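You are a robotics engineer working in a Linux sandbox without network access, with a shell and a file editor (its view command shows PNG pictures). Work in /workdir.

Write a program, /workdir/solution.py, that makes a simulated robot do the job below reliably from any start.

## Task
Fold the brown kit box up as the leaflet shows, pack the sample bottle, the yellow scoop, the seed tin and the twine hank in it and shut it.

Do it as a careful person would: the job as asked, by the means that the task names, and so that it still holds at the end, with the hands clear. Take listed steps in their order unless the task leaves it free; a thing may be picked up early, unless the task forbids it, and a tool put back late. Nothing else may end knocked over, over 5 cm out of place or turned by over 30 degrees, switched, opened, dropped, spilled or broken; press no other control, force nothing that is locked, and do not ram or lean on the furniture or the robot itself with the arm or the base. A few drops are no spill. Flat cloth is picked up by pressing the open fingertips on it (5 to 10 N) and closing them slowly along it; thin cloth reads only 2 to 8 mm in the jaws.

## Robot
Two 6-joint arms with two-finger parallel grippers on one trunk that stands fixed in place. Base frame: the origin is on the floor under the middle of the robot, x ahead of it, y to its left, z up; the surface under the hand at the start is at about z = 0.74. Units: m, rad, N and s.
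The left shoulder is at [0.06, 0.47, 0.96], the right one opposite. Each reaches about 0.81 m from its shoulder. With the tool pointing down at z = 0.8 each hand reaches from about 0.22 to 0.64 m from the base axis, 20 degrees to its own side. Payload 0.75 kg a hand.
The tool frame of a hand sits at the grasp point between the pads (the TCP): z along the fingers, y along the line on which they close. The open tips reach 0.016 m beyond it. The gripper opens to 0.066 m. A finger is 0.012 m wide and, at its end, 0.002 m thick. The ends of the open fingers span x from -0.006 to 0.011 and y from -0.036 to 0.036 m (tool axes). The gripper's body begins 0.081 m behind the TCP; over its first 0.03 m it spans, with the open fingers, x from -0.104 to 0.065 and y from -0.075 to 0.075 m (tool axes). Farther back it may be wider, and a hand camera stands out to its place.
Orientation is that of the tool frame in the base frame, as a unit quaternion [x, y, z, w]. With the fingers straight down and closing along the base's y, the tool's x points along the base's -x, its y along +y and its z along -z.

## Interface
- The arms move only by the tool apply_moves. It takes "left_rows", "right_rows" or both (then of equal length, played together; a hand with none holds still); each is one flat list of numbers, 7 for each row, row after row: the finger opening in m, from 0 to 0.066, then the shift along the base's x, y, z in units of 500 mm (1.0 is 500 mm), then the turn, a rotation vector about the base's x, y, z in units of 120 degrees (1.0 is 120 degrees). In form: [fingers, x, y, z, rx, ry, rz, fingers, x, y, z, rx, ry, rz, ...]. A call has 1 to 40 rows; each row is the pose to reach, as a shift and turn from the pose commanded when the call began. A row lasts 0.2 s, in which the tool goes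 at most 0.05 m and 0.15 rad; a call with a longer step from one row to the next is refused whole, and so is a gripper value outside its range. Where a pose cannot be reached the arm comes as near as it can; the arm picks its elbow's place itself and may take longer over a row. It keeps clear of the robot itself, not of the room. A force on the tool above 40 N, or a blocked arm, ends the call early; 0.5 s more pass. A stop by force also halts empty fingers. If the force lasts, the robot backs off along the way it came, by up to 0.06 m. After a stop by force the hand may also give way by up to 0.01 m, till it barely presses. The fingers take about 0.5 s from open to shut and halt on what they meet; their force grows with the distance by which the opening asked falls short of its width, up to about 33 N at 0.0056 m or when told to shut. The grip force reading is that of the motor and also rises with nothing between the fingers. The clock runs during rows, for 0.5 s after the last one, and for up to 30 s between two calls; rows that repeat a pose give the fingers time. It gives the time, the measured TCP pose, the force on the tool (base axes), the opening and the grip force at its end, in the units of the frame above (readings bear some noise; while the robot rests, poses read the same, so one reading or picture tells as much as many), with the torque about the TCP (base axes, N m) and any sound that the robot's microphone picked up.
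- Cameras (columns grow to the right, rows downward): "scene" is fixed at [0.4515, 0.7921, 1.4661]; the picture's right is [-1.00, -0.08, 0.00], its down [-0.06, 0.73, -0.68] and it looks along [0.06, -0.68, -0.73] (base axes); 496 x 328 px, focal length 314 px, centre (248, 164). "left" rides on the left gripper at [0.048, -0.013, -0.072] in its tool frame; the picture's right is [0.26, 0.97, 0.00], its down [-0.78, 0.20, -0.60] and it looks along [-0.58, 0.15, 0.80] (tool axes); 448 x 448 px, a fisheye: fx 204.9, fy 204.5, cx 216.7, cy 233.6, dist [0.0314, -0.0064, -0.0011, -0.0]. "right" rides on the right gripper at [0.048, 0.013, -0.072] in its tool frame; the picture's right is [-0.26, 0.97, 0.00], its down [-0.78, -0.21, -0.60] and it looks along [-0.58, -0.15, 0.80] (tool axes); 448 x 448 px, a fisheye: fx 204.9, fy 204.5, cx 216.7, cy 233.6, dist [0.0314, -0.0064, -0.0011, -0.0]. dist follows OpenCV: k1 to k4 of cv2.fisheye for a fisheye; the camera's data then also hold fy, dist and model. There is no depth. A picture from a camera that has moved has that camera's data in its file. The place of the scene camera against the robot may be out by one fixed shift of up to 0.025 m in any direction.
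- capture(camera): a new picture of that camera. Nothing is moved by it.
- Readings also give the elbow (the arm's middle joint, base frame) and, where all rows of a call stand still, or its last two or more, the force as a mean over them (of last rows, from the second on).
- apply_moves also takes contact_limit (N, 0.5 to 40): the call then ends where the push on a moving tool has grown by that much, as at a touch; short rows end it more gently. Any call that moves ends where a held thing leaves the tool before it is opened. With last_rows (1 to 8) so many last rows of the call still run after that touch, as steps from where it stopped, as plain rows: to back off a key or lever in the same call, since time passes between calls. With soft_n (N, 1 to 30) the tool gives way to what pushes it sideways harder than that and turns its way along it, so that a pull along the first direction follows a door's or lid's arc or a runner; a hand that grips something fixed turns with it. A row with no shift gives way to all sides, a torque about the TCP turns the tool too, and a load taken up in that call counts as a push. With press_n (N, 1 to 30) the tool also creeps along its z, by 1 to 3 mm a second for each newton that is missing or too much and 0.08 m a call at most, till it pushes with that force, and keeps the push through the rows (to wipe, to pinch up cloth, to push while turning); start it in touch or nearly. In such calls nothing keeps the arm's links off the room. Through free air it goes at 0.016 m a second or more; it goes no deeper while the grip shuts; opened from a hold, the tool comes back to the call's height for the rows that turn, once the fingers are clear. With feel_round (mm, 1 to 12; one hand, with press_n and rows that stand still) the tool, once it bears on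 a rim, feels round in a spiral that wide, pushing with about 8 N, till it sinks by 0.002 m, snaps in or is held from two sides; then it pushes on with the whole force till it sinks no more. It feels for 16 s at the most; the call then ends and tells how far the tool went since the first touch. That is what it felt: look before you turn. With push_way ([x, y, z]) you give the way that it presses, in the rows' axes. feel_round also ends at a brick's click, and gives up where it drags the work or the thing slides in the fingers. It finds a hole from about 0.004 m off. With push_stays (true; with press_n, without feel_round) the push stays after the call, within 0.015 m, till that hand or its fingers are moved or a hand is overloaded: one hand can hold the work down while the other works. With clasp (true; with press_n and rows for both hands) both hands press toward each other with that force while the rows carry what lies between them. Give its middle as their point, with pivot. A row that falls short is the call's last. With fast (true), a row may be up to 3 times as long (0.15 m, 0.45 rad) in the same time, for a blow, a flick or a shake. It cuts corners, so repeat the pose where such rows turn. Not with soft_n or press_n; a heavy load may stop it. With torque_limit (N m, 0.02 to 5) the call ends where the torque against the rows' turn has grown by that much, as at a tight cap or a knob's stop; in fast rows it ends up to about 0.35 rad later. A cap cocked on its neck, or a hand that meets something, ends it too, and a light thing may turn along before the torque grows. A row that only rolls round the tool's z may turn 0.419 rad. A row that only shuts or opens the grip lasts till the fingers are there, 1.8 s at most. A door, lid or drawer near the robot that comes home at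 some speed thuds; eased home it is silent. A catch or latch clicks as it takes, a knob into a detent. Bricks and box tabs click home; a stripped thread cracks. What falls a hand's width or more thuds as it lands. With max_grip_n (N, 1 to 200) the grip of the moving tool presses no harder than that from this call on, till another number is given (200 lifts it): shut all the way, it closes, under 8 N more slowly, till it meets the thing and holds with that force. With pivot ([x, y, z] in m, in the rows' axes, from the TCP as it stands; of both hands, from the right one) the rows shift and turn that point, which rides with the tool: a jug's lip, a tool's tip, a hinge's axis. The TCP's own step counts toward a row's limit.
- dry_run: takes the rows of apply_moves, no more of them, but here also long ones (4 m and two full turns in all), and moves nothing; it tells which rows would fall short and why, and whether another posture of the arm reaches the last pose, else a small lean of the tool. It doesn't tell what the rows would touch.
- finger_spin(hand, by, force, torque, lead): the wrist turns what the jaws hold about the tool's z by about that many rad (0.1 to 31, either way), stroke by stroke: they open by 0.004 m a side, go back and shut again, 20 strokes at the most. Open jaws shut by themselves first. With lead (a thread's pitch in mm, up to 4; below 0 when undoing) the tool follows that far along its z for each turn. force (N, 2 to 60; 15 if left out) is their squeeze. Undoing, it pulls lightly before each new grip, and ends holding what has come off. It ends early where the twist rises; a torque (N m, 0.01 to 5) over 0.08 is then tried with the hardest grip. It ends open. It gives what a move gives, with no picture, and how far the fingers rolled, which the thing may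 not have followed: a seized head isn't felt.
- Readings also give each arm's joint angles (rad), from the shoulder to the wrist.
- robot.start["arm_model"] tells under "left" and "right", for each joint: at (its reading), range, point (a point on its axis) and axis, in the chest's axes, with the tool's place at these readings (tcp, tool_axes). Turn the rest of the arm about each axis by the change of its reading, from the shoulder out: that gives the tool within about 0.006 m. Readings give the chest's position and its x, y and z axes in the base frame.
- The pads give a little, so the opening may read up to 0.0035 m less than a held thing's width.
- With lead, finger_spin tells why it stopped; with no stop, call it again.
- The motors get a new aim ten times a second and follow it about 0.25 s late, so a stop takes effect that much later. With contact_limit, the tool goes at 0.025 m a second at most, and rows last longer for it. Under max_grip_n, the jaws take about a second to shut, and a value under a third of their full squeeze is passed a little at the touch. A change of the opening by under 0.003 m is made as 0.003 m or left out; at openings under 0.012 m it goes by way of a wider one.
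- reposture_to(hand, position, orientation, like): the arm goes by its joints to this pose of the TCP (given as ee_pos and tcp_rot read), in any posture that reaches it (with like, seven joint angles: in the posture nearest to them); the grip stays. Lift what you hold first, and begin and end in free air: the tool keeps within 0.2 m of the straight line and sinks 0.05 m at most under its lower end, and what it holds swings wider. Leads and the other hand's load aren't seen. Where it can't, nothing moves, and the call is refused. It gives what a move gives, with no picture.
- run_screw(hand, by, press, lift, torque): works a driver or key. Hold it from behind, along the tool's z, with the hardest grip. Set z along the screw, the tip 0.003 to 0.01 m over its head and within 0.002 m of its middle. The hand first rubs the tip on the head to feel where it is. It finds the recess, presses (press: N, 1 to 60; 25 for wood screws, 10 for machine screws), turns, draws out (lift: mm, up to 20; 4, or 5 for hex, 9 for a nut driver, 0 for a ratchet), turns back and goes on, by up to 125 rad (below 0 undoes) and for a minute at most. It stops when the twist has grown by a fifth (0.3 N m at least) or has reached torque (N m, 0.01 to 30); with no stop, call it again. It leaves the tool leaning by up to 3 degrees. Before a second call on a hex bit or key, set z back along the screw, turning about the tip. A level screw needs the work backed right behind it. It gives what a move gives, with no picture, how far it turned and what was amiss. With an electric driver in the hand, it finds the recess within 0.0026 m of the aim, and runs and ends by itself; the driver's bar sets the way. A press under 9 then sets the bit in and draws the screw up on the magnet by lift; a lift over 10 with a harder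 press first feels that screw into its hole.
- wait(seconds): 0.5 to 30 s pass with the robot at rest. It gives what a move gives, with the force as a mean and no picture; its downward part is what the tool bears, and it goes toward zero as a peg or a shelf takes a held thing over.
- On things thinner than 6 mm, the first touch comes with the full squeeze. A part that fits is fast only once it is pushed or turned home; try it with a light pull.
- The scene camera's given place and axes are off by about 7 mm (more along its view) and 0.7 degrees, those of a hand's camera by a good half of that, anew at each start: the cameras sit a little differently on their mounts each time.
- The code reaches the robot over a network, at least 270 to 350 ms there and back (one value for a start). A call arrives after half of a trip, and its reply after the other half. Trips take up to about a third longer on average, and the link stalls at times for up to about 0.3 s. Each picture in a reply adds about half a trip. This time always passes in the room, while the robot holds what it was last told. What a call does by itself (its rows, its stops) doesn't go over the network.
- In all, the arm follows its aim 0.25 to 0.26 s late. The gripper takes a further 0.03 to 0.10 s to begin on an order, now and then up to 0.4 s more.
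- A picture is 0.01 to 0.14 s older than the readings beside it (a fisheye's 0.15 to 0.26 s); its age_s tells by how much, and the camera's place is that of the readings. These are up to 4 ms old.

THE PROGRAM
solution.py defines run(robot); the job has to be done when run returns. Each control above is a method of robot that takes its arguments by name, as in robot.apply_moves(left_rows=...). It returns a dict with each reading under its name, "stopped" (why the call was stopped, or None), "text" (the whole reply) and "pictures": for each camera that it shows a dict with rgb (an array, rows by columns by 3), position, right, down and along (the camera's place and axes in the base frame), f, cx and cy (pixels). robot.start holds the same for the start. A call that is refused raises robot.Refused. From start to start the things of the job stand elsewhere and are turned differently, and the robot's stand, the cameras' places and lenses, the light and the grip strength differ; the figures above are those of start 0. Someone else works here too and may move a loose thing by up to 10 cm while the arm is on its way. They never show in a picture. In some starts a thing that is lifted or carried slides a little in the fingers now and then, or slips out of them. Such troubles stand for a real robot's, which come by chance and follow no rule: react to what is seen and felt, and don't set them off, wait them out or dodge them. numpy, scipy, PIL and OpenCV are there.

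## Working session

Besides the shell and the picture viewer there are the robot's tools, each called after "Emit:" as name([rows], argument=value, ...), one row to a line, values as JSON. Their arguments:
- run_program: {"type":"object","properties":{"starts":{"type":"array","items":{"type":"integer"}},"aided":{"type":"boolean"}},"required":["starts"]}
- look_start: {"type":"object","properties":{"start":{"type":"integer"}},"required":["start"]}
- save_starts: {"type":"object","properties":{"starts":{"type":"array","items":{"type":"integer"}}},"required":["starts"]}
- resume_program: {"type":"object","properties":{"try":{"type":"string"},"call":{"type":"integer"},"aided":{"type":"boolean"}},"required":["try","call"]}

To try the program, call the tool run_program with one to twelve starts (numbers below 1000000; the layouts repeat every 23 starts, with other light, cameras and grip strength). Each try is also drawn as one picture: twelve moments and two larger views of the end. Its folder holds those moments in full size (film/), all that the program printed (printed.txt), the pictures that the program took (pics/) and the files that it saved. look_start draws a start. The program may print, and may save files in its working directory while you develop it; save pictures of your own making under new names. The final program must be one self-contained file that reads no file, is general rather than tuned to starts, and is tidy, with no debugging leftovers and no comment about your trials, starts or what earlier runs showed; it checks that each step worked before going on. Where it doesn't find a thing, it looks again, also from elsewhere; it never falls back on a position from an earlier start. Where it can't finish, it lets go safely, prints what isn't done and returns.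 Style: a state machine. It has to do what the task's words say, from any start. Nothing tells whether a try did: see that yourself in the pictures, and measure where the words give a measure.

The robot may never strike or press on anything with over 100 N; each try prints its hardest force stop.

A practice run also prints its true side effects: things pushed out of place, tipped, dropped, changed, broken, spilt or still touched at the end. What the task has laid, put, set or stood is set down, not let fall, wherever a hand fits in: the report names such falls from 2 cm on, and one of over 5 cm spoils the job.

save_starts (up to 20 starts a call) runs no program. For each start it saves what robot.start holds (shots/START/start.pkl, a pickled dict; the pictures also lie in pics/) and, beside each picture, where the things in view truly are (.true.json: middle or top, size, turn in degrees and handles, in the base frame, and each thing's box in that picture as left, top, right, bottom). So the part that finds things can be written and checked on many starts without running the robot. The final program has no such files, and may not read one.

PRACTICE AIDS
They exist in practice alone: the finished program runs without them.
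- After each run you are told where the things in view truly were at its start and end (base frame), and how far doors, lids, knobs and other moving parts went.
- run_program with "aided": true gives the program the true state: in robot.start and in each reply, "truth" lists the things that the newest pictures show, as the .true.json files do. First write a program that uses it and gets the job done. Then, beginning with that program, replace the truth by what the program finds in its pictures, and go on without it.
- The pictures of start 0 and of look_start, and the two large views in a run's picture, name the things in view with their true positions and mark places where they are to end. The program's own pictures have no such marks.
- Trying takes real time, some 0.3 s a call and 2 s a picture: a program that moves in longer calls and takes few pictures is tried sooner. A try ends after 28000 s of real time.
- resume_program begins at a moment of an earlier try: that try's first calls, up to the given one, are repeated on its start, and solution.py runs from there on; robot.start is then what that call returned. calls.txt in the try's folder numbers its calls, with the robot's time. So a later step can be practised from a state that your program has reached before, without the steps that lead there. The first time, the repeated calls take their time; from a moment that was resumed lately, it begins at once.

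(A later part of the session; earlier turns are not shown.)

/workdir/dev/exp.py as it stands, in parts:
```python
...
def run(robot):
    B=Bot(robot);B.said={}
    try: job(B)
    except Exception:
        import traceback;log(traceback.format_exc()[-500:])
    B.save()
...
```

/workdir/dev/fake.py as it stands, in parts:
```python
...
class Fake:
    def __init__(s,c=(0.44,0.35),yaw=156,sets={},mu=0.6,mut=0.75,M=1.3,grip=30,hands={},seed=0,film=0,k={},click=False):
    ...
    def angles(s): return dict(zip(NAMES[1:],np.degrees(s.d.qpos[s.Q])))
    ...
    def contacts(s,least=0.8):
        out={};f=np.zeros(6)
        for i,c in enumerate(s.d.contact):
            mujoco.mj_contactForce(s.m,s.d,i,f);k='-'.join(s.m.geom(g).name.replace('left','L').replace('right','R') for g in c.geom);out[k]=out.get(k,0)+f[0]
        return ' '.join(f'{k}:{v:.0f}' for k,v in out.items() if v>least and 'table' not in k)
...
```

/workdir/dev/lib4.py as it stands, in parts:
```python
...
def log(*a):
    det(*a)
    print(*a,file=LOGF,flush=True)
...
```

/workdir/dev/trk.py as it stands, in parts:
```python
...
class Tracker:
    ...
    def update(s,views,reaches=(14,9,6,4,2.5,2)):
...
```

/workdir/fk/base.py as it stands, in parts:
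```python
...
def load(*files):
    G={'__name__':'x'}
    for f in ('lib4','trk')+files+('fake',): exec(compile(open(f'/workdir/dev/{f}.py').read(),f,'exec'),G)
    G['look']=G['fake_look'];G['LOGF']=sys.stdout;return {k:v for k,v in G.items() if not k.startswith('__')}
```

```bash
cd /workdir && cat dev/fake.py
```

```text
# local replica of the box and the arms; exec'd after lib4.py and trk.py
import mujoco
from scipy.spatial import ConvexHull
CLEN={'front':205,'top':198,'inner':197,'back':205,'lid':193,'flap':180,'side':126.6,'fear':38.5,'bear':38.5,'wing':113}
def fake_xml(mu,mut):
    f=lambda a:' '.join(f'{x:.6g}' for x in np.ravel(a));mesh=''
    def panel(n):
        nonlocal mesh
        parent,at,o,pts=PANELS[n];at=np.array(at,float);P=np.array(pts,float)-at;pa=np.array(PANELS[parent][1],float) if parent else at
        if n[:4] in('base','fron','top','back','lid','side'):
            g=f'<geom name="{n}" type="box" size="{f(np.r_[np.ptp(P,axis=0)/2,1.5]/1000)}" pos="{f(np.r_[(P.max(0)+P.min(0))/2,0]/1000)}"/>'
        else:
            mesh+=f'<mesh name="{n}" vertex="{f([np.r_[p,z]/1000 for p in P for z in (-1.5,1.5)])}"/>';g=f'<geom name="{n}" type="mesh" mesh="{n}"/>'
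        if n=='base': g+='<geom name="strip" type="box" size=".1 .0285 .0015" pos="0 -.0285 0" contype="0" conaffinity="4" mass="0"/>'
        if n=='inner': g+=''.join(f'<geom name="tab{k}" type="box" size=".017 .003 .0015" pos="{k*.056} -.041 0" contype="4" conaffinity="0" mass="0"/>' for k in (1,-1))
        j=f'<joint name="{n}" axis="{o[1]} {-o[0]} 0" armature="6e-5" damping="0.004" solreffriction="0.004 1" solimpfriction="0.99 0.999 0.001"/>' if parent else '<freejoint name="base"/>'
        return f'<body name="{n}" pos="{f(np.r_[at-pa,0]/1000)}">{j}{g}'+''.join(panel(c) for c in NAMES if PANELS[c][0]==n)+'</body>'
    box=panel('base');arms=act=eq=''
    for k in (1,-1):
        v=[(x,y*k,16) for x in(-.4,9.8) for y in (0,2)]+[(x,2.9*k,-39) for x in(-20,30)]+[(x,25*k,-44) for x in(-8,17)]+[(x,y*k,-70) for x in(-15,25) for y in (8,30)]
        mesh+=f'<mesh name="fin{k}" vertex="{f(np.array(v)/1000)}"/>'
    for h in SH:
        s=SG[h];ax=[(0,0,s),(0,1,0),(0,1,0),(0,0,s),(0,1,0),(0,0,s)];pos=[SH[h],(0,0,0),(.0596,0,.3),(0,0,.3),(0,0,0),(0,0,0)];a=''
        for i in range(6):
            a+=f'<body pos="{f(pos[i])}" gravcomp="1"><inertial pos="0 0 .05" mass=".3" diaginertia=".001 .001 .001"/><joint name="{h}{i}" axis="{f(ax[i])}" armature="{KJ[i]*0.002}" damping="{KJ[i]*0.1}" frictionloss="{FRIC[i]}" solimpfriction="0.99 0.999 0.001"/>'
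            act+=f'<position name="{h}{i}" joint="{h}{i}" kp="{KJ[i]}"/>'
        a+=f'<body name="{h}" pos="0 0 .1997" gravcomp="1"><geom name="{h}body" type="box" size=".03 .076 .02" pos="0 0 -.101" mass=".01" contype="{2+8*(h=='left')}" conaffinity="{1+8*(h!='left')}"/><geom name="{h}cambody" type="box" size=".0845 .028 .022" pos="-.0195 0 -.099" mass=".01" contype="{2+8*(h=='left')}" conaffinity="{1+8*(h!='left')}"/>'
        for k in (1,-1):
            a+=f'<body gravcomp="1"><joint name="{h}f{k}" type="slide" axis="0 {k} 0" armature="1" damping="200" range="0 .033" solreflimit="0.004 1"/><geom name="{h}f{k}" type="mesh" mesh="fin{k}" mass=".05" contype="2" conaffinity="1" priority="1" friction="{mut}"/></body>'
            act+=f'<position name="{h}f{k}" joint="{h}f{k}" kp="6600" forcerange="-33 33"/>'
        eq+=f'<joint joint1="{h}f1" joint2="{h}f-1" solref="0.004 1" solimp="0.99 0.999 0.001"/>';arms+=a+'</body>'*7
    return f'''<mujoco><compiler angle="radian"/><option timestep="0.002" integrator="implicitfast" cone="elliptic" impratio="10" iterations="30" tolerance="1e-7"/>
<default><geom density="170" friction="{mu}" solref="0.004 1" solimp="0.98 0.995 0.001"/></default><asset>{mesh}</asset>
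<worldbody><geom name="table" type="plane" size="2 2 .1" pos="0 0 .74"/>{box}{arms}</worldbody><equality>{eq}</equality><actuator>{act}</actuator></mujoco>'''
class Fake:
    def __init__(s,c=(0.44,0.35),yaw=156,sets={},mu=0.6,mut=0.75,M=1.3,grip=30,hands={},seed=0,film=0,k={},click=False):
        s.m=m=mujoco.MjModel.from_xml_string(fake_xml(mu,mut));s.d=d=mujoco.MjData(m);s.rng=np.random.default_rng(seed);s.gs=grip;s.cap=200;s.film=film;s.frames=[];s.next=0
        s.J=np.array([m.joint(n).id for n in NAMES[1:]]);s.Q=m.jnt_qposadr[s.J];s.V=m.jnt_dofadr[s.J];s.M0=np.array([CLEN[n.rstrip('LR')]*M/1000*k.get(n,1) for n in NAMES[1:]])
        s.rest=np.array([sets.get(n,sets.get(n.rstrip('LR'),0.)) for n in NAMES[1:]],float);d.qpos[s.Q]=np.radians(s.rest+[sets.get(n.rstrip('LR')+'+',0) for n in NAMES[1:]]);m.dof_frictionloss[s.V]=0.07*s.M0
        d.qpos[:7]=[c[0],c[1],0.7415,math.cos(rad(yaw/2)),0,0,math.sin(rad(yaw/2))];s.A={};s.hard=0;s.stops=0;s.clicked=False;s.peak=s.rest.copy()
        for h in SH:
            p,R=hands.get(h,(np.array([0.38,0.25*-SG[h],0.95]),DOWN));q=ik(h,p,R);i=m.joint(h+'0');a=m.actuator(h+'0').id
            s.A[h]=dict(q=slice(i.qposadr[0],i.qposadr[0]+6),f=i.qposadr[0]+6,a=a,qc=q-sag(h,q),g=0.066);A=s.A[h];A['cmd']=fk(h,A['qc'])
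            d.qpos[A['q']]=q;d.qpos[A['f']:A['f']+2]=0.033
        goal=s.rest.copy();k=IDX['front']-1
        if click:
            s.clicked=True
            for n in('front','top','inner'): d.qpos[s.Q[IDX[n]-1]]=math.pi/2
        elif goal[k]:
            d.qpos[s.Q[k]]=0
            for f in np.linspace(0,1,25): s.rest=goal.copy();s.rest[k]*=f;s.run(0.02)
        s.run(0.4);s.start=s.reply()
    def creases(s):
        th=np.degrees(s.d.qpos[s.Q]);s.peak=np.maximum(s.peak,th);s.rest=np.minimum(np.maximum(s.rest,np.minimum(0.58*th-6.5,th-11.2)),np.where(th<0,np.maximum(0.58*th+6.5,th+11.2),th+13))
        span=np.where(th>s.rest,np.maximum((s.rest+6.5)/0.58-s.rest,11.2),np.maximum(((abs(s.rest)+6.5)/0.58-abs(s.rest))*np.where(s.rest<0,1,0.6),13))
        s.m.jnt_stiffness[s.J]=s.M0/np.radians(span);s.m.qpos_spring[s.Q]=np.radians(s.rest)
        if s.clicked:
            for n in('front','top','inner'): s.m.jnt_stiffness[s.J[IDX[n]-1]]=4;s.m.qpos_spring[s.Q[IDX[n]-1]]=math.pi/2
        else:
            t=s.tab()
            if max(abs(th[IDX[n]-1]-90) for n in('front','top','inner'))<6: s.clicked=True
    def tab(s):
        b,i=s.d.body('base'),s.d.body('inner');return b.xmat.reshape(3,3)[:,1:].T@(i.xpos+i.xmat.reshape(3,3)@[0,-.042,0]-b.xpos)*1000+[0,1.5]
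    def wrench(s,h):
        A=s.A[h];q=s.d.qpos[A['q']];return np.linalg.solve(jac(h,q).T,-KJ*(s.d.ctrl[A['a']:A['a']+6]-q-0.1*s.d.qvel[A['q'].start-1:A['q'].stop-1])-bias(q))
    def run(s,T,to={},watch=False):
        n=max(1,round(T/0.02));d=s.d;st={h:s.A[h]['qc']+sag(h,s.A[h]['qc']) for h in SH};en={h:to[h]+sag(h,to[h]) if h in to else st[h] for h in SH}
        for i in range(1,n+1):
            for h,A in s.A.items():
                d.ctrl[A['a']:A['a']+6]=st[h]+(en[h]-st[h])*i/n;d.ctrl[A['a']+6:A['a']+8]=A['g']/2
                F=min(s.gs,A.get('cap',200));s.m.actuator_forcerange[A['a']+6:A['a']+8]=[-F,33]
            for k in (0,1): s.creases();mujoco.mj_step(s.m,d,5)
            if s.film and d.time>=s.next: s.next=d.time+s.film;s.snap()
        for h in to: s.A[h]['qc']=to[h]
        return watch and max(np.linalg.norm(s.wrench(h)[:3]) for h in to)>40
    def angles(s): return dict(zip(NAMES[1:],np.degrees(s.d.qpos[s.Q])))
    def reply(s,stop=None):
        d=s.d;r=dict(clock=round(d.time,1),stopped=stop,text='stopped '+stop if stop else 'clock')
        for h,A in s.A.items():
            q=d.qpos[A['q']].copy();p,R=fk(h,q);w=s.wrench(h)
            r.update({h+'_ee_pos':p,h+'_joint angles':np.insert(q,2,0),h+'_contact_force':w[:3],h+'_moment':w[3:]+np.cross(0.1997*R[:,2],w[:3]),h+'_gripper_width':round(float(d.qpos[A['f']]*2),4),h+'_grasp_force':round(float(max(0,-d.actuator_force[A['a']+6])),1)})
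        R=d.body('base').xmat.reshape(3,3)
        r['truth']=[dict(name='brown kit box',centre=list(d.qpos[:3]),yaw=math.degrees(math.atan2(R[1,0],R[0,0])),tilt=round(math.degrees(math.acos(min(1,R[2,2])))))]+[dict(name=TRUTH[n],now=round(float(a),1)) for n,a in s.angles().items()]
        r['pictures']={c:None for c in('left','right','scene')};return r
    def capture(s,camera): s.run(0.2);return s.reply()
    def wait(s,seconds): s.run(seconds);return s.reply()
    def reposture_to(s,hand,position,orientation,like=None):
        R=Rot.from_quat(orientation).as_matrix();q=ik(hand,position,R);s.run(1.5,{hand:q});s.A[hand]['cmd']=(np.array(position),R);s.run(0.5);return s.reply()
    def apply_moves(s,left_rows=None,right_rows=None,max_grip_n=None,**k):
        rows={h:np.reshape(x,(-1,7)) for h,x in (('left',left_rows),('right',right_rows)) if x is not None};base={h:s.A[h]['cmd'] for h in rows};stop=None
        for i in range(len(next(iter(rows.values())))):
            to={}
            for h,x in rows.items():
                A=s.A[h];A['cmd']=(base[h][0]+x[i,1:4]*0.5,mat(x[i,4:]*rad(120))@base[h][1]);q=ik(h,*A['cmd'],A['qc']);to[h]=A['qc'] if q is None else q
                if max_grip_n: A['cap']=max_grip_n
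                dg=x[i,0]-A['g']
                if abs(dg)>=0.0015: A['g']+=np.sign(dg)*max(abs(dg),0.003)
            if s.run(0.2,to,True):
                stop=f'in row {i+1}: the force on the tool passed its limit';s.stops+=1
                for h in rows: A=s.A[h];q=s.d.qpos[A['q']].copy();A['qc']=q-sag(h,q);A['cmd']=fk(h,A['qc'])
                break
        s.run(0.5);return s.reply(stop)
    def contacts(s,least=0.8):
        out={};f=np.zeros(6)
        for i,c in enumerate(s.d.contact):
            mujoco.mj_contactForce(s.m,s.d,i,f);k='-'.join(s.m.geom(g).name.replace('left','L').replace('right','R') for g in c.geom);out[k]=out.get(k,0)+f[0]
        return ' '.join(f'{k}:{v:.0f}' for k,v in out.items() if v>least and 'table' not in k)
    def snap(s,tag=''):
        b=s.d.body('base');s.frames.append((tag or f'{s.d.time:.1f}',s.d.geom_xpos.copy(),s.d.geom_xmat.copy(),b.xpos.copy(),b.xmat.copy()))
    def sheet(s,views,W=6,S=260,frames=None,name='v/f.png'):
        m=s.m;shapes={}
        for g in range(1,m.ngeom):
            if m.geom(g).name.endswith('body'): continue
            if m.geom_type[g]==6: V=np.array([(x,y,z) for x in(-1,1) for y in(-1,1) for z in(-1,1)])*m.geom_size[g]
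            else: k=m.geom_dataid[g];V=m.mesh_vert[m.mesh_vertadr[k]:m.mesh_vertadr[k]+m.mesh_vertnum[k]].astype(float)
            shapes[g]=(V,ConvexHull(V))
        ims=[];yy,xx=np.mgrid[:S,:S]
        for tag,P,Rm,c,Rb in (frames or s.frames):
            for at,az,el,span in views:
                Rb=Rb.reshape(3,3);y=math.atan2(Rb[1,0],Rb[0,0]);o=np.r_[c[:2],.74]+Rz(y)@np.array(at)/1000;e=Rz(y+rad(az))@[math.cos(rad(el)),0,math.sin(rad(el))];r=unit(np.cross(UP,e));C=np.array([r,-np.cross(e,r),e])
                im=np.full((S,S,3),235,np.uint8);Z=np.full((S,S),-1e9);ID=np.zeros((S,S),np.int32)
                for g,(V,H) in shapes.items():
                    R=C@Rm[g].reshape(3,3);X=(V@R.T+C@(P[g]-o))*1000*S/span+[S/2,S/2,0];n=m.geom(g).name
                    col=np.array((90,90,90) if n[:4] in('left','righ') else {'fear':(60,190,60),'bear':(60,190,60),'top':(40,40,230),'inne':(230,140,60),'wing':(200,60,200),'flap':(40,200,220)}.get(n[:4],(90,140,190)))
                    for t,eqn in zip(H.simplices,H.equations):
                        N=R@eqn[:3]
                        if N[2]<0.004: continue
                        mk=np.zeros((S,S),np.uint8);cv2.fillConvexPoly(mk,np.round(X[t,:2]*16).astype(np.int32),1,8,4);z=np.clip(X[t[0],2]-(N[0]*(xx-X[t[0],0])+N[1]*(yy-X[t[0],1]))/N[2],X[t,2].min(),X[t,2].max());ok=(mk>0)&(z>Z)
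                        if el==0 and n[:4] in('side',) and az in(0,180): continue
                        Z[ok]=z[ok];im[ok]=col*(0.62+0.38*abs(N@[0.35,-0.6,0.72]));ID[ok]=g
                im[(ID!=np.roll(ID,1,0))|(ID!=np.roll(ID,1,1))]//=2;cv2.putText(im,str(tag),(2,12),0,0.45,(0,0,0),1);im[-1]=0;im[:,-1]=0;ims.append(im)
        while len(ims)%W: ims.append(ims[0]*0)
        cv2.imwrite('/workdir/'+name,np.vstack([np.hstack(ims[i:i+W]) for i in range(0,len(ims),W)]))
def fake_look(B,h,tag='',aid=True):
    B.cap(h,str(tag));T=B.trk;b=B.T['brown kit box'];T.x[:3]=b['centre'][0]*1000,b['centre'][1]*1000,740;T.x[5]=b['yaw']
    for n,w in TRUTH.items(): T.x[6+IDX[n]]=B.T[w]['now']
    return 200,0.9
```

```bash
cd /workdir && cat fk/base.py fk/t10.py; cat mk.sh o.sh
```

```text
import os,sys,time
os.chdir('/workdir/fk')
def load(*files):
    G={'__name__':'x'}
    for f in ('lib4','trk')+files+('fake',): exec(compile(open(f'/workdir/dev/{f}.py').read(),f,'exec'),G)
    G['look']=G['fake_look'];G['LOGF']=sys.stdout;return {k:v for k,v in G.items() if not k.startswith('__')}
from base import *
globals().update(load('exp','f5','g1','g3','g4','g5','g6','g7','g8','g9'));G=do_fold.__globals__;G['DETF']=open('det.txt','w')
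k=eval(sys.argv[1]) if len(sys.argv)>1 else {}
R=Fake(c=(0.383,0.232),yaw=-25,sets={'side':88,'fear':90,'bear':83,'wing':90,'flap':float(sys.argv[2]) if len(sys.argv)>2 else 93},click=True,k=k);B=Bot(R);B.said={}
rep0=rep
def rep(B,h,K,tag,cal=False):
    rep0(B,h,K,tag,cal)
    if tag[0] in 'lmd': print('     ',R.contacts(0.5));R.snap(tag)
G['rep']=rep;job(B);print(R.d.time)
R.sheet([((0,-30,70),0,0,200)],W=4,S=260)
cat "$@" > /workdir/solution.py
for d in $(ls -dt /workdir/runs/*/ | head -${2:-1} | tac); do echo "== $d"; tail -${1:-40} $d/out.txt | cut -c1-175 | sed 's/\], \[/|/; s/\[\[/[/; s/\]\]/]/; s/, /,/g; s/(left hand): the force on the tool passed its limit//'; done; date +%T
```

```bash
cd /workdir && cat dev/trk.py | head -40; python3 - <<'E'
import pickle
L=pickle.load(open('runs/061_start0/log.pkl','rb'))
print(type(L),len(L),L[-1].keys() if hasattr(L[-1],'keys') else [type(x) for x in L[-1]])
T=pickle.load(open('runs/061_start0/texts.pkl','rb'))
print(T[-2][:3000] if isinstance(T[-2],str) else T[-2])
E
```

```text
# ---------------------------------------------------------------- the box: panels in mm, drawn flat
def both(pts): return pts+[(-x,y) for x,y in pts[::-1]]
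PANELS={'base':(None,(0,0),(1,0),both([(101.5,-66.5),(101.5,66.5)])),
 'front':('base',(0,-66.5),(0,-1),both([(102.5,-109.5),(102.5,-66.5)])),
 'top':('front',(0,-109.5),(0,-1),both([(98.6,-116.5),(99,-109.5)])),
 'inner':('top',(0,-116.5),(0,-1),both([(96.5,-156),(98.6,-116.5)])),
 'back':('base',(0,66.5),(0,1),both([(102.5,66.5),(102.5,109.7)])),
 'lid':('back',(0,109.7),(0,1),both([(96.6,109.7),(96.6,232.5)])),
 'flap':('lid',(0,232.5),(0,1),both([(90,232.5),(79.5,267.5)]))}
for _s,_n in ((1,'R'),(-1,'L')):
    for _name,_parent,_at,_out,_pts in (
        ('side','base',(101.5,0),(1,0),[(101.5,-63.3),(145,-63.3),(145,63.3),(101.5,63.3)]),
        ('fear','side'+_n,(123,-63.3),(0,-1),[(104.5,-117),(133,-117),(143,-98),(143,-63.3),(104.5,-63.3)]),
        ('bear','side'+_n,(123,63.3),(0,1),[(104.5,63.3),(143,63.3),(143,95),(133,112),(104.5,112)]),
        ('wing','lid',(96.6,170),(1,0),[(96.6,113),(103,116),(115,128),(130,155),(130,214),(96.6,226.5)])):
        PANELS[_name+_n]=(_parent,(_s*_at[0],_at[1]),(_s*_out[0],_out[1]),[(_s*x,y) for x,y in _pts][::_s])
NAMES=list(PANELS);IDX={n:i for i,n in enumerate(NAMES)};UP=np.array([0,0,1.]);HALF=1.5
def panel_frames(ang):
    out={'base':(np.eye(3),np.zeros(3))}
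    for n in NAMES[1:]:
        parent,at,o,_=PANELS[n];R0,t0=out[parent];at=np.array([at[0],at[1],HALF]);R=mat(np.array([o[1],-o[0],0.])*rad(ang[IDX[n]]))
        out[n]=(R0@R,t0+R0@(at-R@at))
    return np.array([out[n][0] for n in NAMES]),np.array([out[n][1] for n in NAMES])
def _outline():
    planes=[];S=[]
    for k,n in enumerate(NAMES):
        pts=np.array(PANELS[n][3],float);pl=[(0,0,1,2*HALF),(0,0,-1,0)]
        for a,b in zip(pts,np.roll(pts,-1,0)):
            l=np.linalg.norm(b-a);d=(b-a)/l;pl.append((d[1],-d[0],0,d[1]*a[0]-d[0]*a[1]))
            for t in np.linspace(0,l,max(2,round(l/4.5))*2+1)[1::2]:
                p=a+d*t
                if n=='inner' and p[1]<-155.9 and 36<abs(p[0])<76:
                    if not 42<abs(p[0])<70: continue
                    p=p+[0,-2.5]
                if 1.5<t<l-1.5: S+=[(k,*p,z,*d,0,0) for z in (0,2*HALF)]
        planes.append(np.array(pl,float))
    for s in (1,-1):
        S+=[(0,s*x,-59.35,HALF,1,0,0,1) for x in np.arange(40,72,3.5)]
        S+=[(0,s*x,-59.35,2*HALF,0,1,0,2) for x in (37.3,74)]
    return planes,np.array(S)
<class 'list'> 37 dict_keys(['cam', 'tag', 'pic', 'truth', 'last'])
(None, 'scene', None, None, 'taken')
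```

```bash
cd /workdir && python3 - <<'E'
import pickle
L=pickle.load(open('runs/061_start0/log.pkl','rb'))
for i,l in enumerate(L): print(i,l['cam'],l['tag'],end='; ')
print()
for t in L[-3]['truth']:
    if 'box' in t['name']: print(t)
T=pickle.load(open('runs/061_start0/texts.pkl','rb'))
print([t for t in T if t[-1] and len(t[-1])>50][-3][-1][:1500])
E
cat sheet.py
```

```text
0 scene ; 1 left top; 2 right pin; 3 left hover; 4 left down; 5 left flap; 6 left up; 7 left down; 8 left flap; 9 left free; 10 left flap; 11 left up (2.0, 17.3); 12 scene ; 13 left free; 14 left lid; 15 scene back; 16 left back; 17 scene l45; 18 left l45; 19 scene l62; 20 left l62; 21 scene l68; 22 left l68; 23 scene push; 24 left push; 25 scene in; 26 left in; 27 scene down; 28 left down; 29 scene l90; 30 left l90; 31 scene V; 32 left V; 33 scene off; 34 left off; 35 scene ; 36 left free; 
{'name': 'brown kit box', 'centre': [0.381, 0.232, 0.741], 'size': [0.203, 0.133, 0.003], 'yaw': -24.0, 'tilt': 0, 'foot_top_z': [0.74, 0.743]}
{'name': 'brown kit box inside', 'top': [0.382, 0.234, 0.743], 'size': [0.176, 0.096], 'yaw': -24.0}
{'name': 'brown kit box lid flap', 'centre': [0.359, 0.182, 0.783], 'handles': [[0.359, 0.181, 0.774]], 'moves': 'turns', 'axis': [0.92, -0.4, 0.0], 'pivot': [0.36, 0.184, 0.801], 'now': 90.6, 'shut_open': [90.0, 0.0]}
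{'name': 'brown kit box wall top', 'centre': [0.356, 0.174, 0.785], 'moves': 'turns', 'axis': [-0.92, 0.4, 0.0], 'pivot': [0.354, 0.171, 0.784], 'now': 84.6, 'shut_open': [90.0, 0.0]}
{'name': 'brown kit box lid', 'centre': [0.385, 0.24, 0.793], 'moves': 'turns', 'axis': [0.92, -0.4, 0.0], 'pivot': [0.409, 0.296, 0.784], 'now': 86.1, 'shut_open': [90.0, 0.0]}
{'name': 'brown kit box inner wall', 'centre': [0.357, 0.177, 0.764], 'handles': [[0.358, 0.178, 0.751]], 'moves': 'turns', 'axis': [-0.92, 0.4, 0.0], 'pivot': [0.357, 0.177, 0.785], 'now': 94.4, 'shut_open': [90.0, 0.0]}
{'name': 'brown kit box front wall', 'centre': [0.355, 0.171, 0.763], 'moves': 'turns', 'axis': [-0.92, 0.4, 0.0], 'pivot': [0.355, 0.171, 0.741], 'now': 89.3, 'shut_open': [90.0, 0.0]}
{'name': 'brown kit box left lid wing', 'centre': [0.294, 0.274, 0.777], 'handles': [[0.289, 0.264, 0.767]], 'moves': 'turns', 'axis': [-0.4, -0.91, 0.13], 'pivot': [0.296, 0.278, 0.793], 'now': 90.0, 'shut_open': [90.0, 0.0]}
{'name': 'brown kit box left side', 'centre': [0.288, 0.273, 0.763], 'moves': 'turns', 'axis': [0.4, 0.92, 0.0], 'pivot': [0.288, 0.273, 0.741], 'now': 89.6, 'shut_open': [90.0, 0.0]}
{'name': 'brown kit box back wall', 'centre': [0.408, 0.294, 0.763], 'moves': 'turns', 'axis': [0.92, -0.4, 0.0], 'pivot': [0.408, 0.293, 0.741], 'now': 86.3, 'shut_open': [90.0, 0.0]}
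{'name': 'brown kit box left back ear', 'centre': [0.336, 0.321, 0.763], 'handles': [[0.353, 0.314, 0.754]], 'moves': 'turns', 'axis': [0.01, 0.0, -1.0], 'pivot': [0.313, 0.331, 0.764], 'now': 89.3, 'shut_open': [90.0, 0.0]}
{'name': 'brown kit box right lid wing', 'centre': [0.472, 0.196, 0.777], 'handles': [[0.468, 0.186, 0.767]], 'moves': 'turns', 'axis': [0.4, 0.91, -0.13], 'pivot': [0.473, 0.201, 0.793], 'now': 87.9, 'shut_open': [90.0, 0.0]}
clock: 928.9
left_ee_pos: [0.3395, 0.2083, 0.7995]
left_tcp_rot: [0.237, 0.971, -0.024, -0.007]
left_contact_force: [-6.6, 5.9, 19.0]
left_mean force: [-5.62, 4.86, 19.56]
left_moment: [0.24, -0.44, 0.14]
left_gripper_width: 0.0616
left_grasp_force: 0.1
left_joint angles: [0.726, 0.398, 0.0, 1.97, 0.072, 0.764, 0.195]
left_elbow: [0.1879, 0.3561, 1.2139]
right_ee_pos: [0.3433, -0.2993, 0.9479]
right_tcp_rot: [-0.015, 1.0, 0.008, 0.023]
right_contact_force: [9.6, 7.1, -0.9]
right_mean force: [9.22, 6.44, -0.74]
right_moment: [0.06, -0.26, 0.08]
right_gripper_width: 0.04
right_grasp_force: 0.0
right_joint angles: [0.546, -0.051, 0.0, 2.016, -0.009, 1.131, 0.52]
right_elbow: [0.0981, -0.4469, 1.263]
left joints allow a turn about the tool's z of: [3.142, -2.793]
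chest position: [-0.0, -0.0001, 0.9601]
chest axes: [[1.0, 0.0, 0.0002], [0.0, 1.0, 0.0001], [-0.0002, -0.0001, 1.0]]
stops so far: 5, the hardest at 44 N
import sys,glob,pickle,cv2,numpy as np,os
d=sys.argv[1] if os.path.isdir(sys.argv[1]) else sorted(glob.glob('runs/*'),key=os.path.getmtime)[-1]
L=pickle.load(open(d+'/log.pkl','rb'));sel=eval(sys.argv[2]) if len(sys.argv)>2 else range(len(L));W=int(sys.argv[3]) if len(sys.argv)>3 else 4;S=int(sys.argv[4]) if len(sys.argv)>4 else 400
ims=[]
for j in sel:
    if j>=len(L): break
    l=L[j];im=l['pic']['rgb'][...,::-1]
    im=im[::-1,::-1] if l['cam']!='scene' else im[:,84:412]
    im=cv2.resize(im,(S,S),interpolation=cv2.INTER_AREA if S<448 else cv2.INTER_CUBIC);cv2.putText(im,f"{j} {l['tag']}",(3,15),0,0.5,(0,255,0),1);ims.append(im)
while len(ims)%W: ims.append(ims[0]*0)
cv2.imwrite('v/a.png',np.vstack([np.hstack(ims[i:i+W]) for i in range(0,len(ims),W)]));print(d,len(L))
```

```bash
cd /workdir && python3 sheet.py runs/061_start0 "[20,22,24,32,34,36]" 3 448
```

```text
runs/061_start0 37
```

View /workdir/v/a.png

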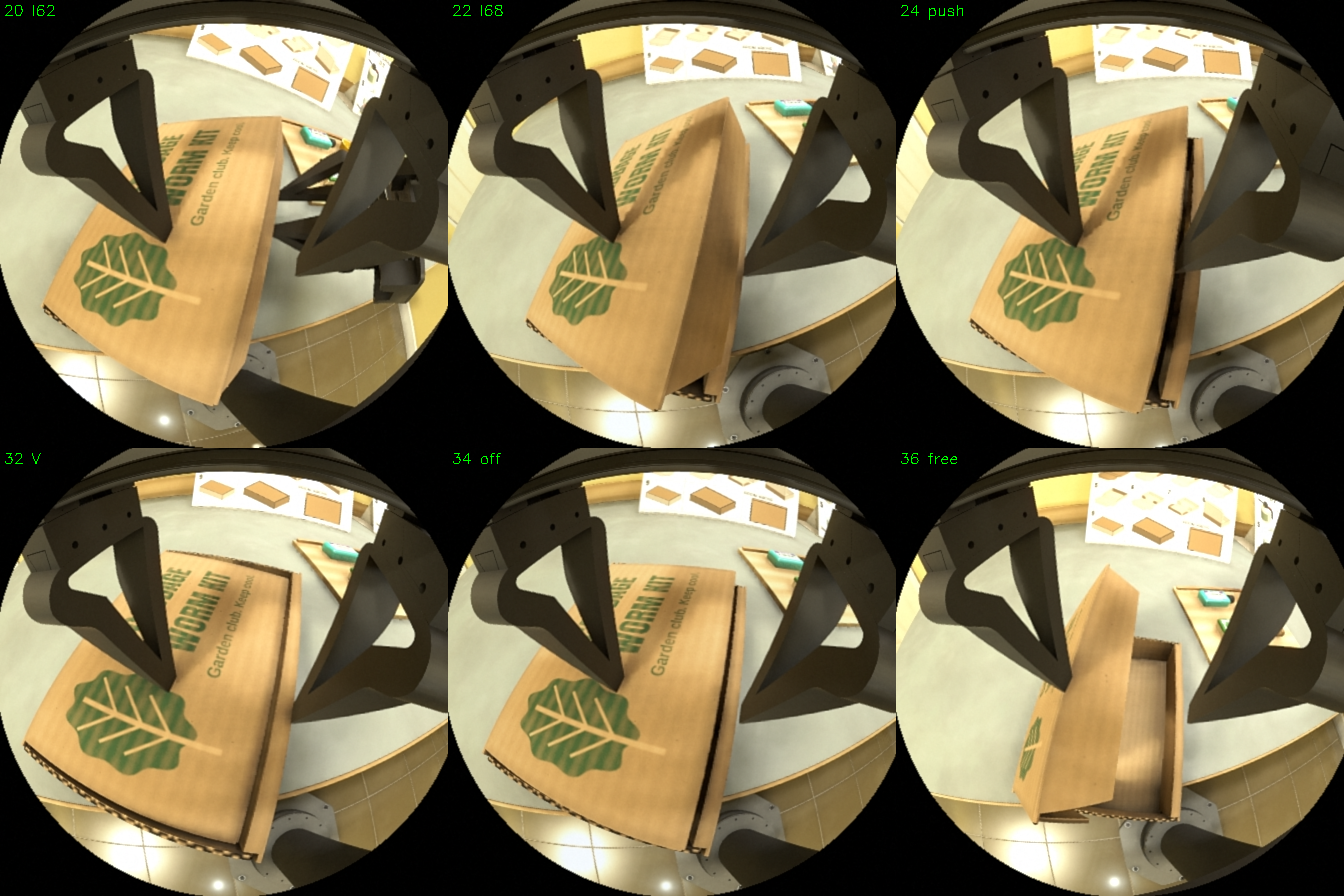

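```bash
cd /workdir/fk && cat > t11.py <<'E'
from base import *
globals().update(load('exp'));G=Fake.__init__.__globals__
root=float(sys.argv[1])
for n,s in (('wingR',1),('wingL',-1)):
    P=G['PANELS'][n];G['PANELS'][n]=P[:3]+([(s*x,y) for x,y in [(96.6,113+root),(103,116+root),(115,128+root/2),(130,155),(130,214),(96.6,226.5)]][::s],)
for mu in (0.4,0.6):
  for fs,ws in ((45,88),(55,88),(62,88),(70,88),(78,88),(78,70),(88,50)):
    R=Fake(c=(0.383,0.232),yaw=-25,mu=mu,sets={'side':88,'side+':2,'fear':90,'bear':83,'bear+':7,'wing':ws,'wing+':90-ws,'flap':fs,'flap+':90-fs,'back':46,'back+':44,'lid':47,'lid+':43},click=True)
    a=R.angles();R.run(4);b=R.angles();print(mu,fs,ws,*[f"{n}={a[n]:.1f}>{b[n]:.1f}" for n in('back','lid','flap','sideR','wingR')],R.contacts(0.5))
E
python3 t11.py 0; python3 t11.py 3
```

```text
0.4 45 88 back=90.4>90.4 lid=89.3>89.2 flap=88.9>89.0 sideR=90.0>90.1 wingR=90.0>89.9 inner-flap:7 inner-fearR:2 inner-fearL:2 back-bearR:5 back-bearL:5 wingR-bearR:9 wingL-bearL:9
0.4 55 88 back=90.4>90.4 lid=89.2>88.8 flap=89.2>89.5 sideR=90.0>90.1 wingR=90.0>89.9 inner-flap:5 inner-fearR:1 inner-fearL:1 back-bearR:5 back-bearL:5 wingR-bearR:8 wingL-bearL:8
0.4 62 88 back=90.4>90.4 lid=88.9>88.4 flap=89.5>90.0 sideR=90.0>90.2 wingR=90.0>89.9 inner-flap:3 inner-fearR:1 inner-fearL:1 back-bearR:4 back-bearL:4 wingR-bearR:7 wingL-bearL:7
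0.4 70 88 back=90.3>90.1 lid=85.9>84.5 flap=92.2>93.0 sideR=90.0>90.0 wingR=90.0>89.7 inner-flap:3 wingR-bearR:3 wingL-bearL:3
0.4 78 88 back=44.5>47.6 lid=46.9>48.2 flap=80.5>80.0 sideR=90.0>90.0 wingR=90.0>89.7 
0.4 78 70 back=90.3>90.2 lid=85.7>84.5 flap=92.6>93.3 sideR=90.0>90.0 wingR=86.7>86.7 top-fearR:1 top-fearL:1 inner-flap:2 back-bearR:1 sideR-wingR:1 wingR-bearR:3 sideL-wingL:1 wingL-bearL:3
0.4 88 50 back=90.4>90.4 lid=87.8>87.1 flap=91.4>92.1 sideR=89.9>89.9 wingR=86.6>86.6 top-fearR:2 top-fearL:2 inner-flap:1 back-bearR:4 back-bearL:4 sideR-wingR:3 wingR-bearR:6 sideL-wingL:3 wingL-bearL:6
0.6 45 88 back=90.4>90.4 lid=89.3>89.1 flap=88.9>89.0 sideR=90.0>90.0 wingR=90.0>90.1 top-fearR:1 top-fearL:1 inner-flap:7 inner-fearR:2 inner-fearL:2 back-bearR:4 back-bearL:4 wingR-bearR:9 wingL-bearL:9
0.6 55 88 back=90.4>90.4 lid=89.3>88.9 flap=89.1>89.4 sideR=90.0>90.0 wingR=90.0>90.0 top-fearR:1 top-fearL:1 inner-flap:5 inner-fearR:1 inner-fearL:1 back-bearR:5 back-bearL:5 wingR-bearR:8 wingL-bearL:8
0.6 62 88 back=90.4>90.4 lid=89.1>88.6 flap=89.3>89.7 sideR=90.0>90.1 wingR=90.0>90.0 inner-flap:3 inner-fearR:1 inner-fearL:1 back-bearR:5 back-bearL:5 wingR-bearR:7 wingL-bearL:7
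0.6 70 88 back=90.4>90.4 lid=88.8>87.8 flap=89.6>90.6 sideR=90.0>90.0 wingR=90.0>90.0 inner-flap:2 back-bearR:4 back-bearL:4 wingR-bearR:6 wingL-bearL:6
0.6 78 88 back=43.7>47.7 lid=46.8>48.2 flap=80.6>80.1 sideR=90.0>90.0 wingR=89.9>89.7 
0.6 78 70 back=90.4>90.4 lid=88.0>87.3 flap=90.6>91.2 sideR=90.0>90.0 wingR=86.7>86.7 top-fearR:1 top-fearL:1 inner-flap:1 back-bearR:4 back-bearL:4 sideR-wingR:1 wingR-bearR:6 sideL-wingL:1 wingL-bearL:6
0.6 88 50 back=90.4>90.4 lid=88.7>88.1 flap=91.0>91.3 sideR=90.0>89.9 wingR=86.6>86.6 top-fearR:2 top-fearL:2 back-bearR:6 back-bearL:6 sideR-wingR:3 wingR-bearR:7 sideL-wingL:3 wingL-bearL:7
0.4 45 88 back=86.5>86.5 lid=92.2>92.0 flap=85.1>85.2 sideR=90.0>90.0 wingR=90.0>89.5 inner-flap:6 inner-fearR:2 inner-fearL:2 wingR-bearR:3 wingL-bearL:3
0.4 55 88 back=86.4>86.3 lid=90.9>90.5 flap=86.4>86.5 sideR=90.0>90.0 wingR=90.0>89.6 inner-flap:4 inner-fearR:1 inner-fearL:1 wingR-bearR:2 wingL-bearL:2
0.4 62 88 back=86.0>85.9 lid=88.3>87.6 flap=88.0>88.3 sideR=90.0>90.0 wingR=90.0>89.6 inner-flap:3 wingR-bearR:2 wingL-bearL:2
0.4 70 88 back=44.0>47.7 lid=46.5>48.2 flap=71.4>71.1 sideR=90.0>90.0 wingR=90.0>89.7 
0.4 78 88 back=44.1>47.6 lid=46.8>48.1 flap=80.8>80.2 sideR=90.0>90.0 wingR=90.0>89.7 
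0.4 78 70 back=43.6>46.9 lid=45.1>47.9 flap=81.4>80.7 sideR=90.0>90.0 wingR=73.5>72.9 
0.4 88 50 back=86.3>86.0 lid=88.9>87.8 flap=90.9>90.3 sideR=89.9>89.9 wingR=86.6>86.6 top-fearR:2 top-fearL:2 sideR-wingR:3 wingR-bearR:1 sideL-wingL:3 wingL-bearL:1
0.6 45 88 back=86.6>86.6 lid=93.0>92.8 flap=84.4>84.5 sideR=90.0>90.0 wingR=89.9>89.5 inner-flap:6 inner-fearR:2 inner-fearL:2 wingR-bearR:3 wingL-bearL:3
0.6 55 88 back=86.6>86.5 lid=92.1>91.8 flap=85.4>85.6 sideR=90.0>90.0 wingR=90.0>89.6 inner-flap:4 inner-fearR:1 inner-fearL:1 wingR-bearR:2 wingL-bearL:2
0.6 62 88 back=86.3>86.2 lid=89.9>89.4 flap=87.3>87.4 sideR=90.0>90.0 wingR=90.0>89.6 inner-flap:3 wingR-bearR:2 wingL-bearL:2
0.6 70 88 back=85.6>48.5 lid=85.6>48.6 flap=89.5>71.7 sideR=90.0>90.0 wingR=90.0>89.7 
0.6 78 88 back=44.1>47.8 lid=47.4>48.3 flap=80.8>80.2 sideR=90.0>90.0 wingR=90.0>89.7 
0.6 78 70 back=85.8>85.7 lid=86.5>86.1 flap=90.0>90.0 sideR=90.0>90.0 wingR=86.7>86.7 top-fearR:1 top-fearL:1 inner-flap:1 sideR-wingR:1 wingR-bearR:1 sideL-wingL:1 wingL-bearL:1
0.6 88 50 back=88.3>87.7 lid=89.1>89.0 flap=91.0>90.4 sideR=89.9>89.9 wingR=86.6>86.6 top-fearR:2 top-fearL:2 sideR-wingR:3 sideL-wingL:3
```

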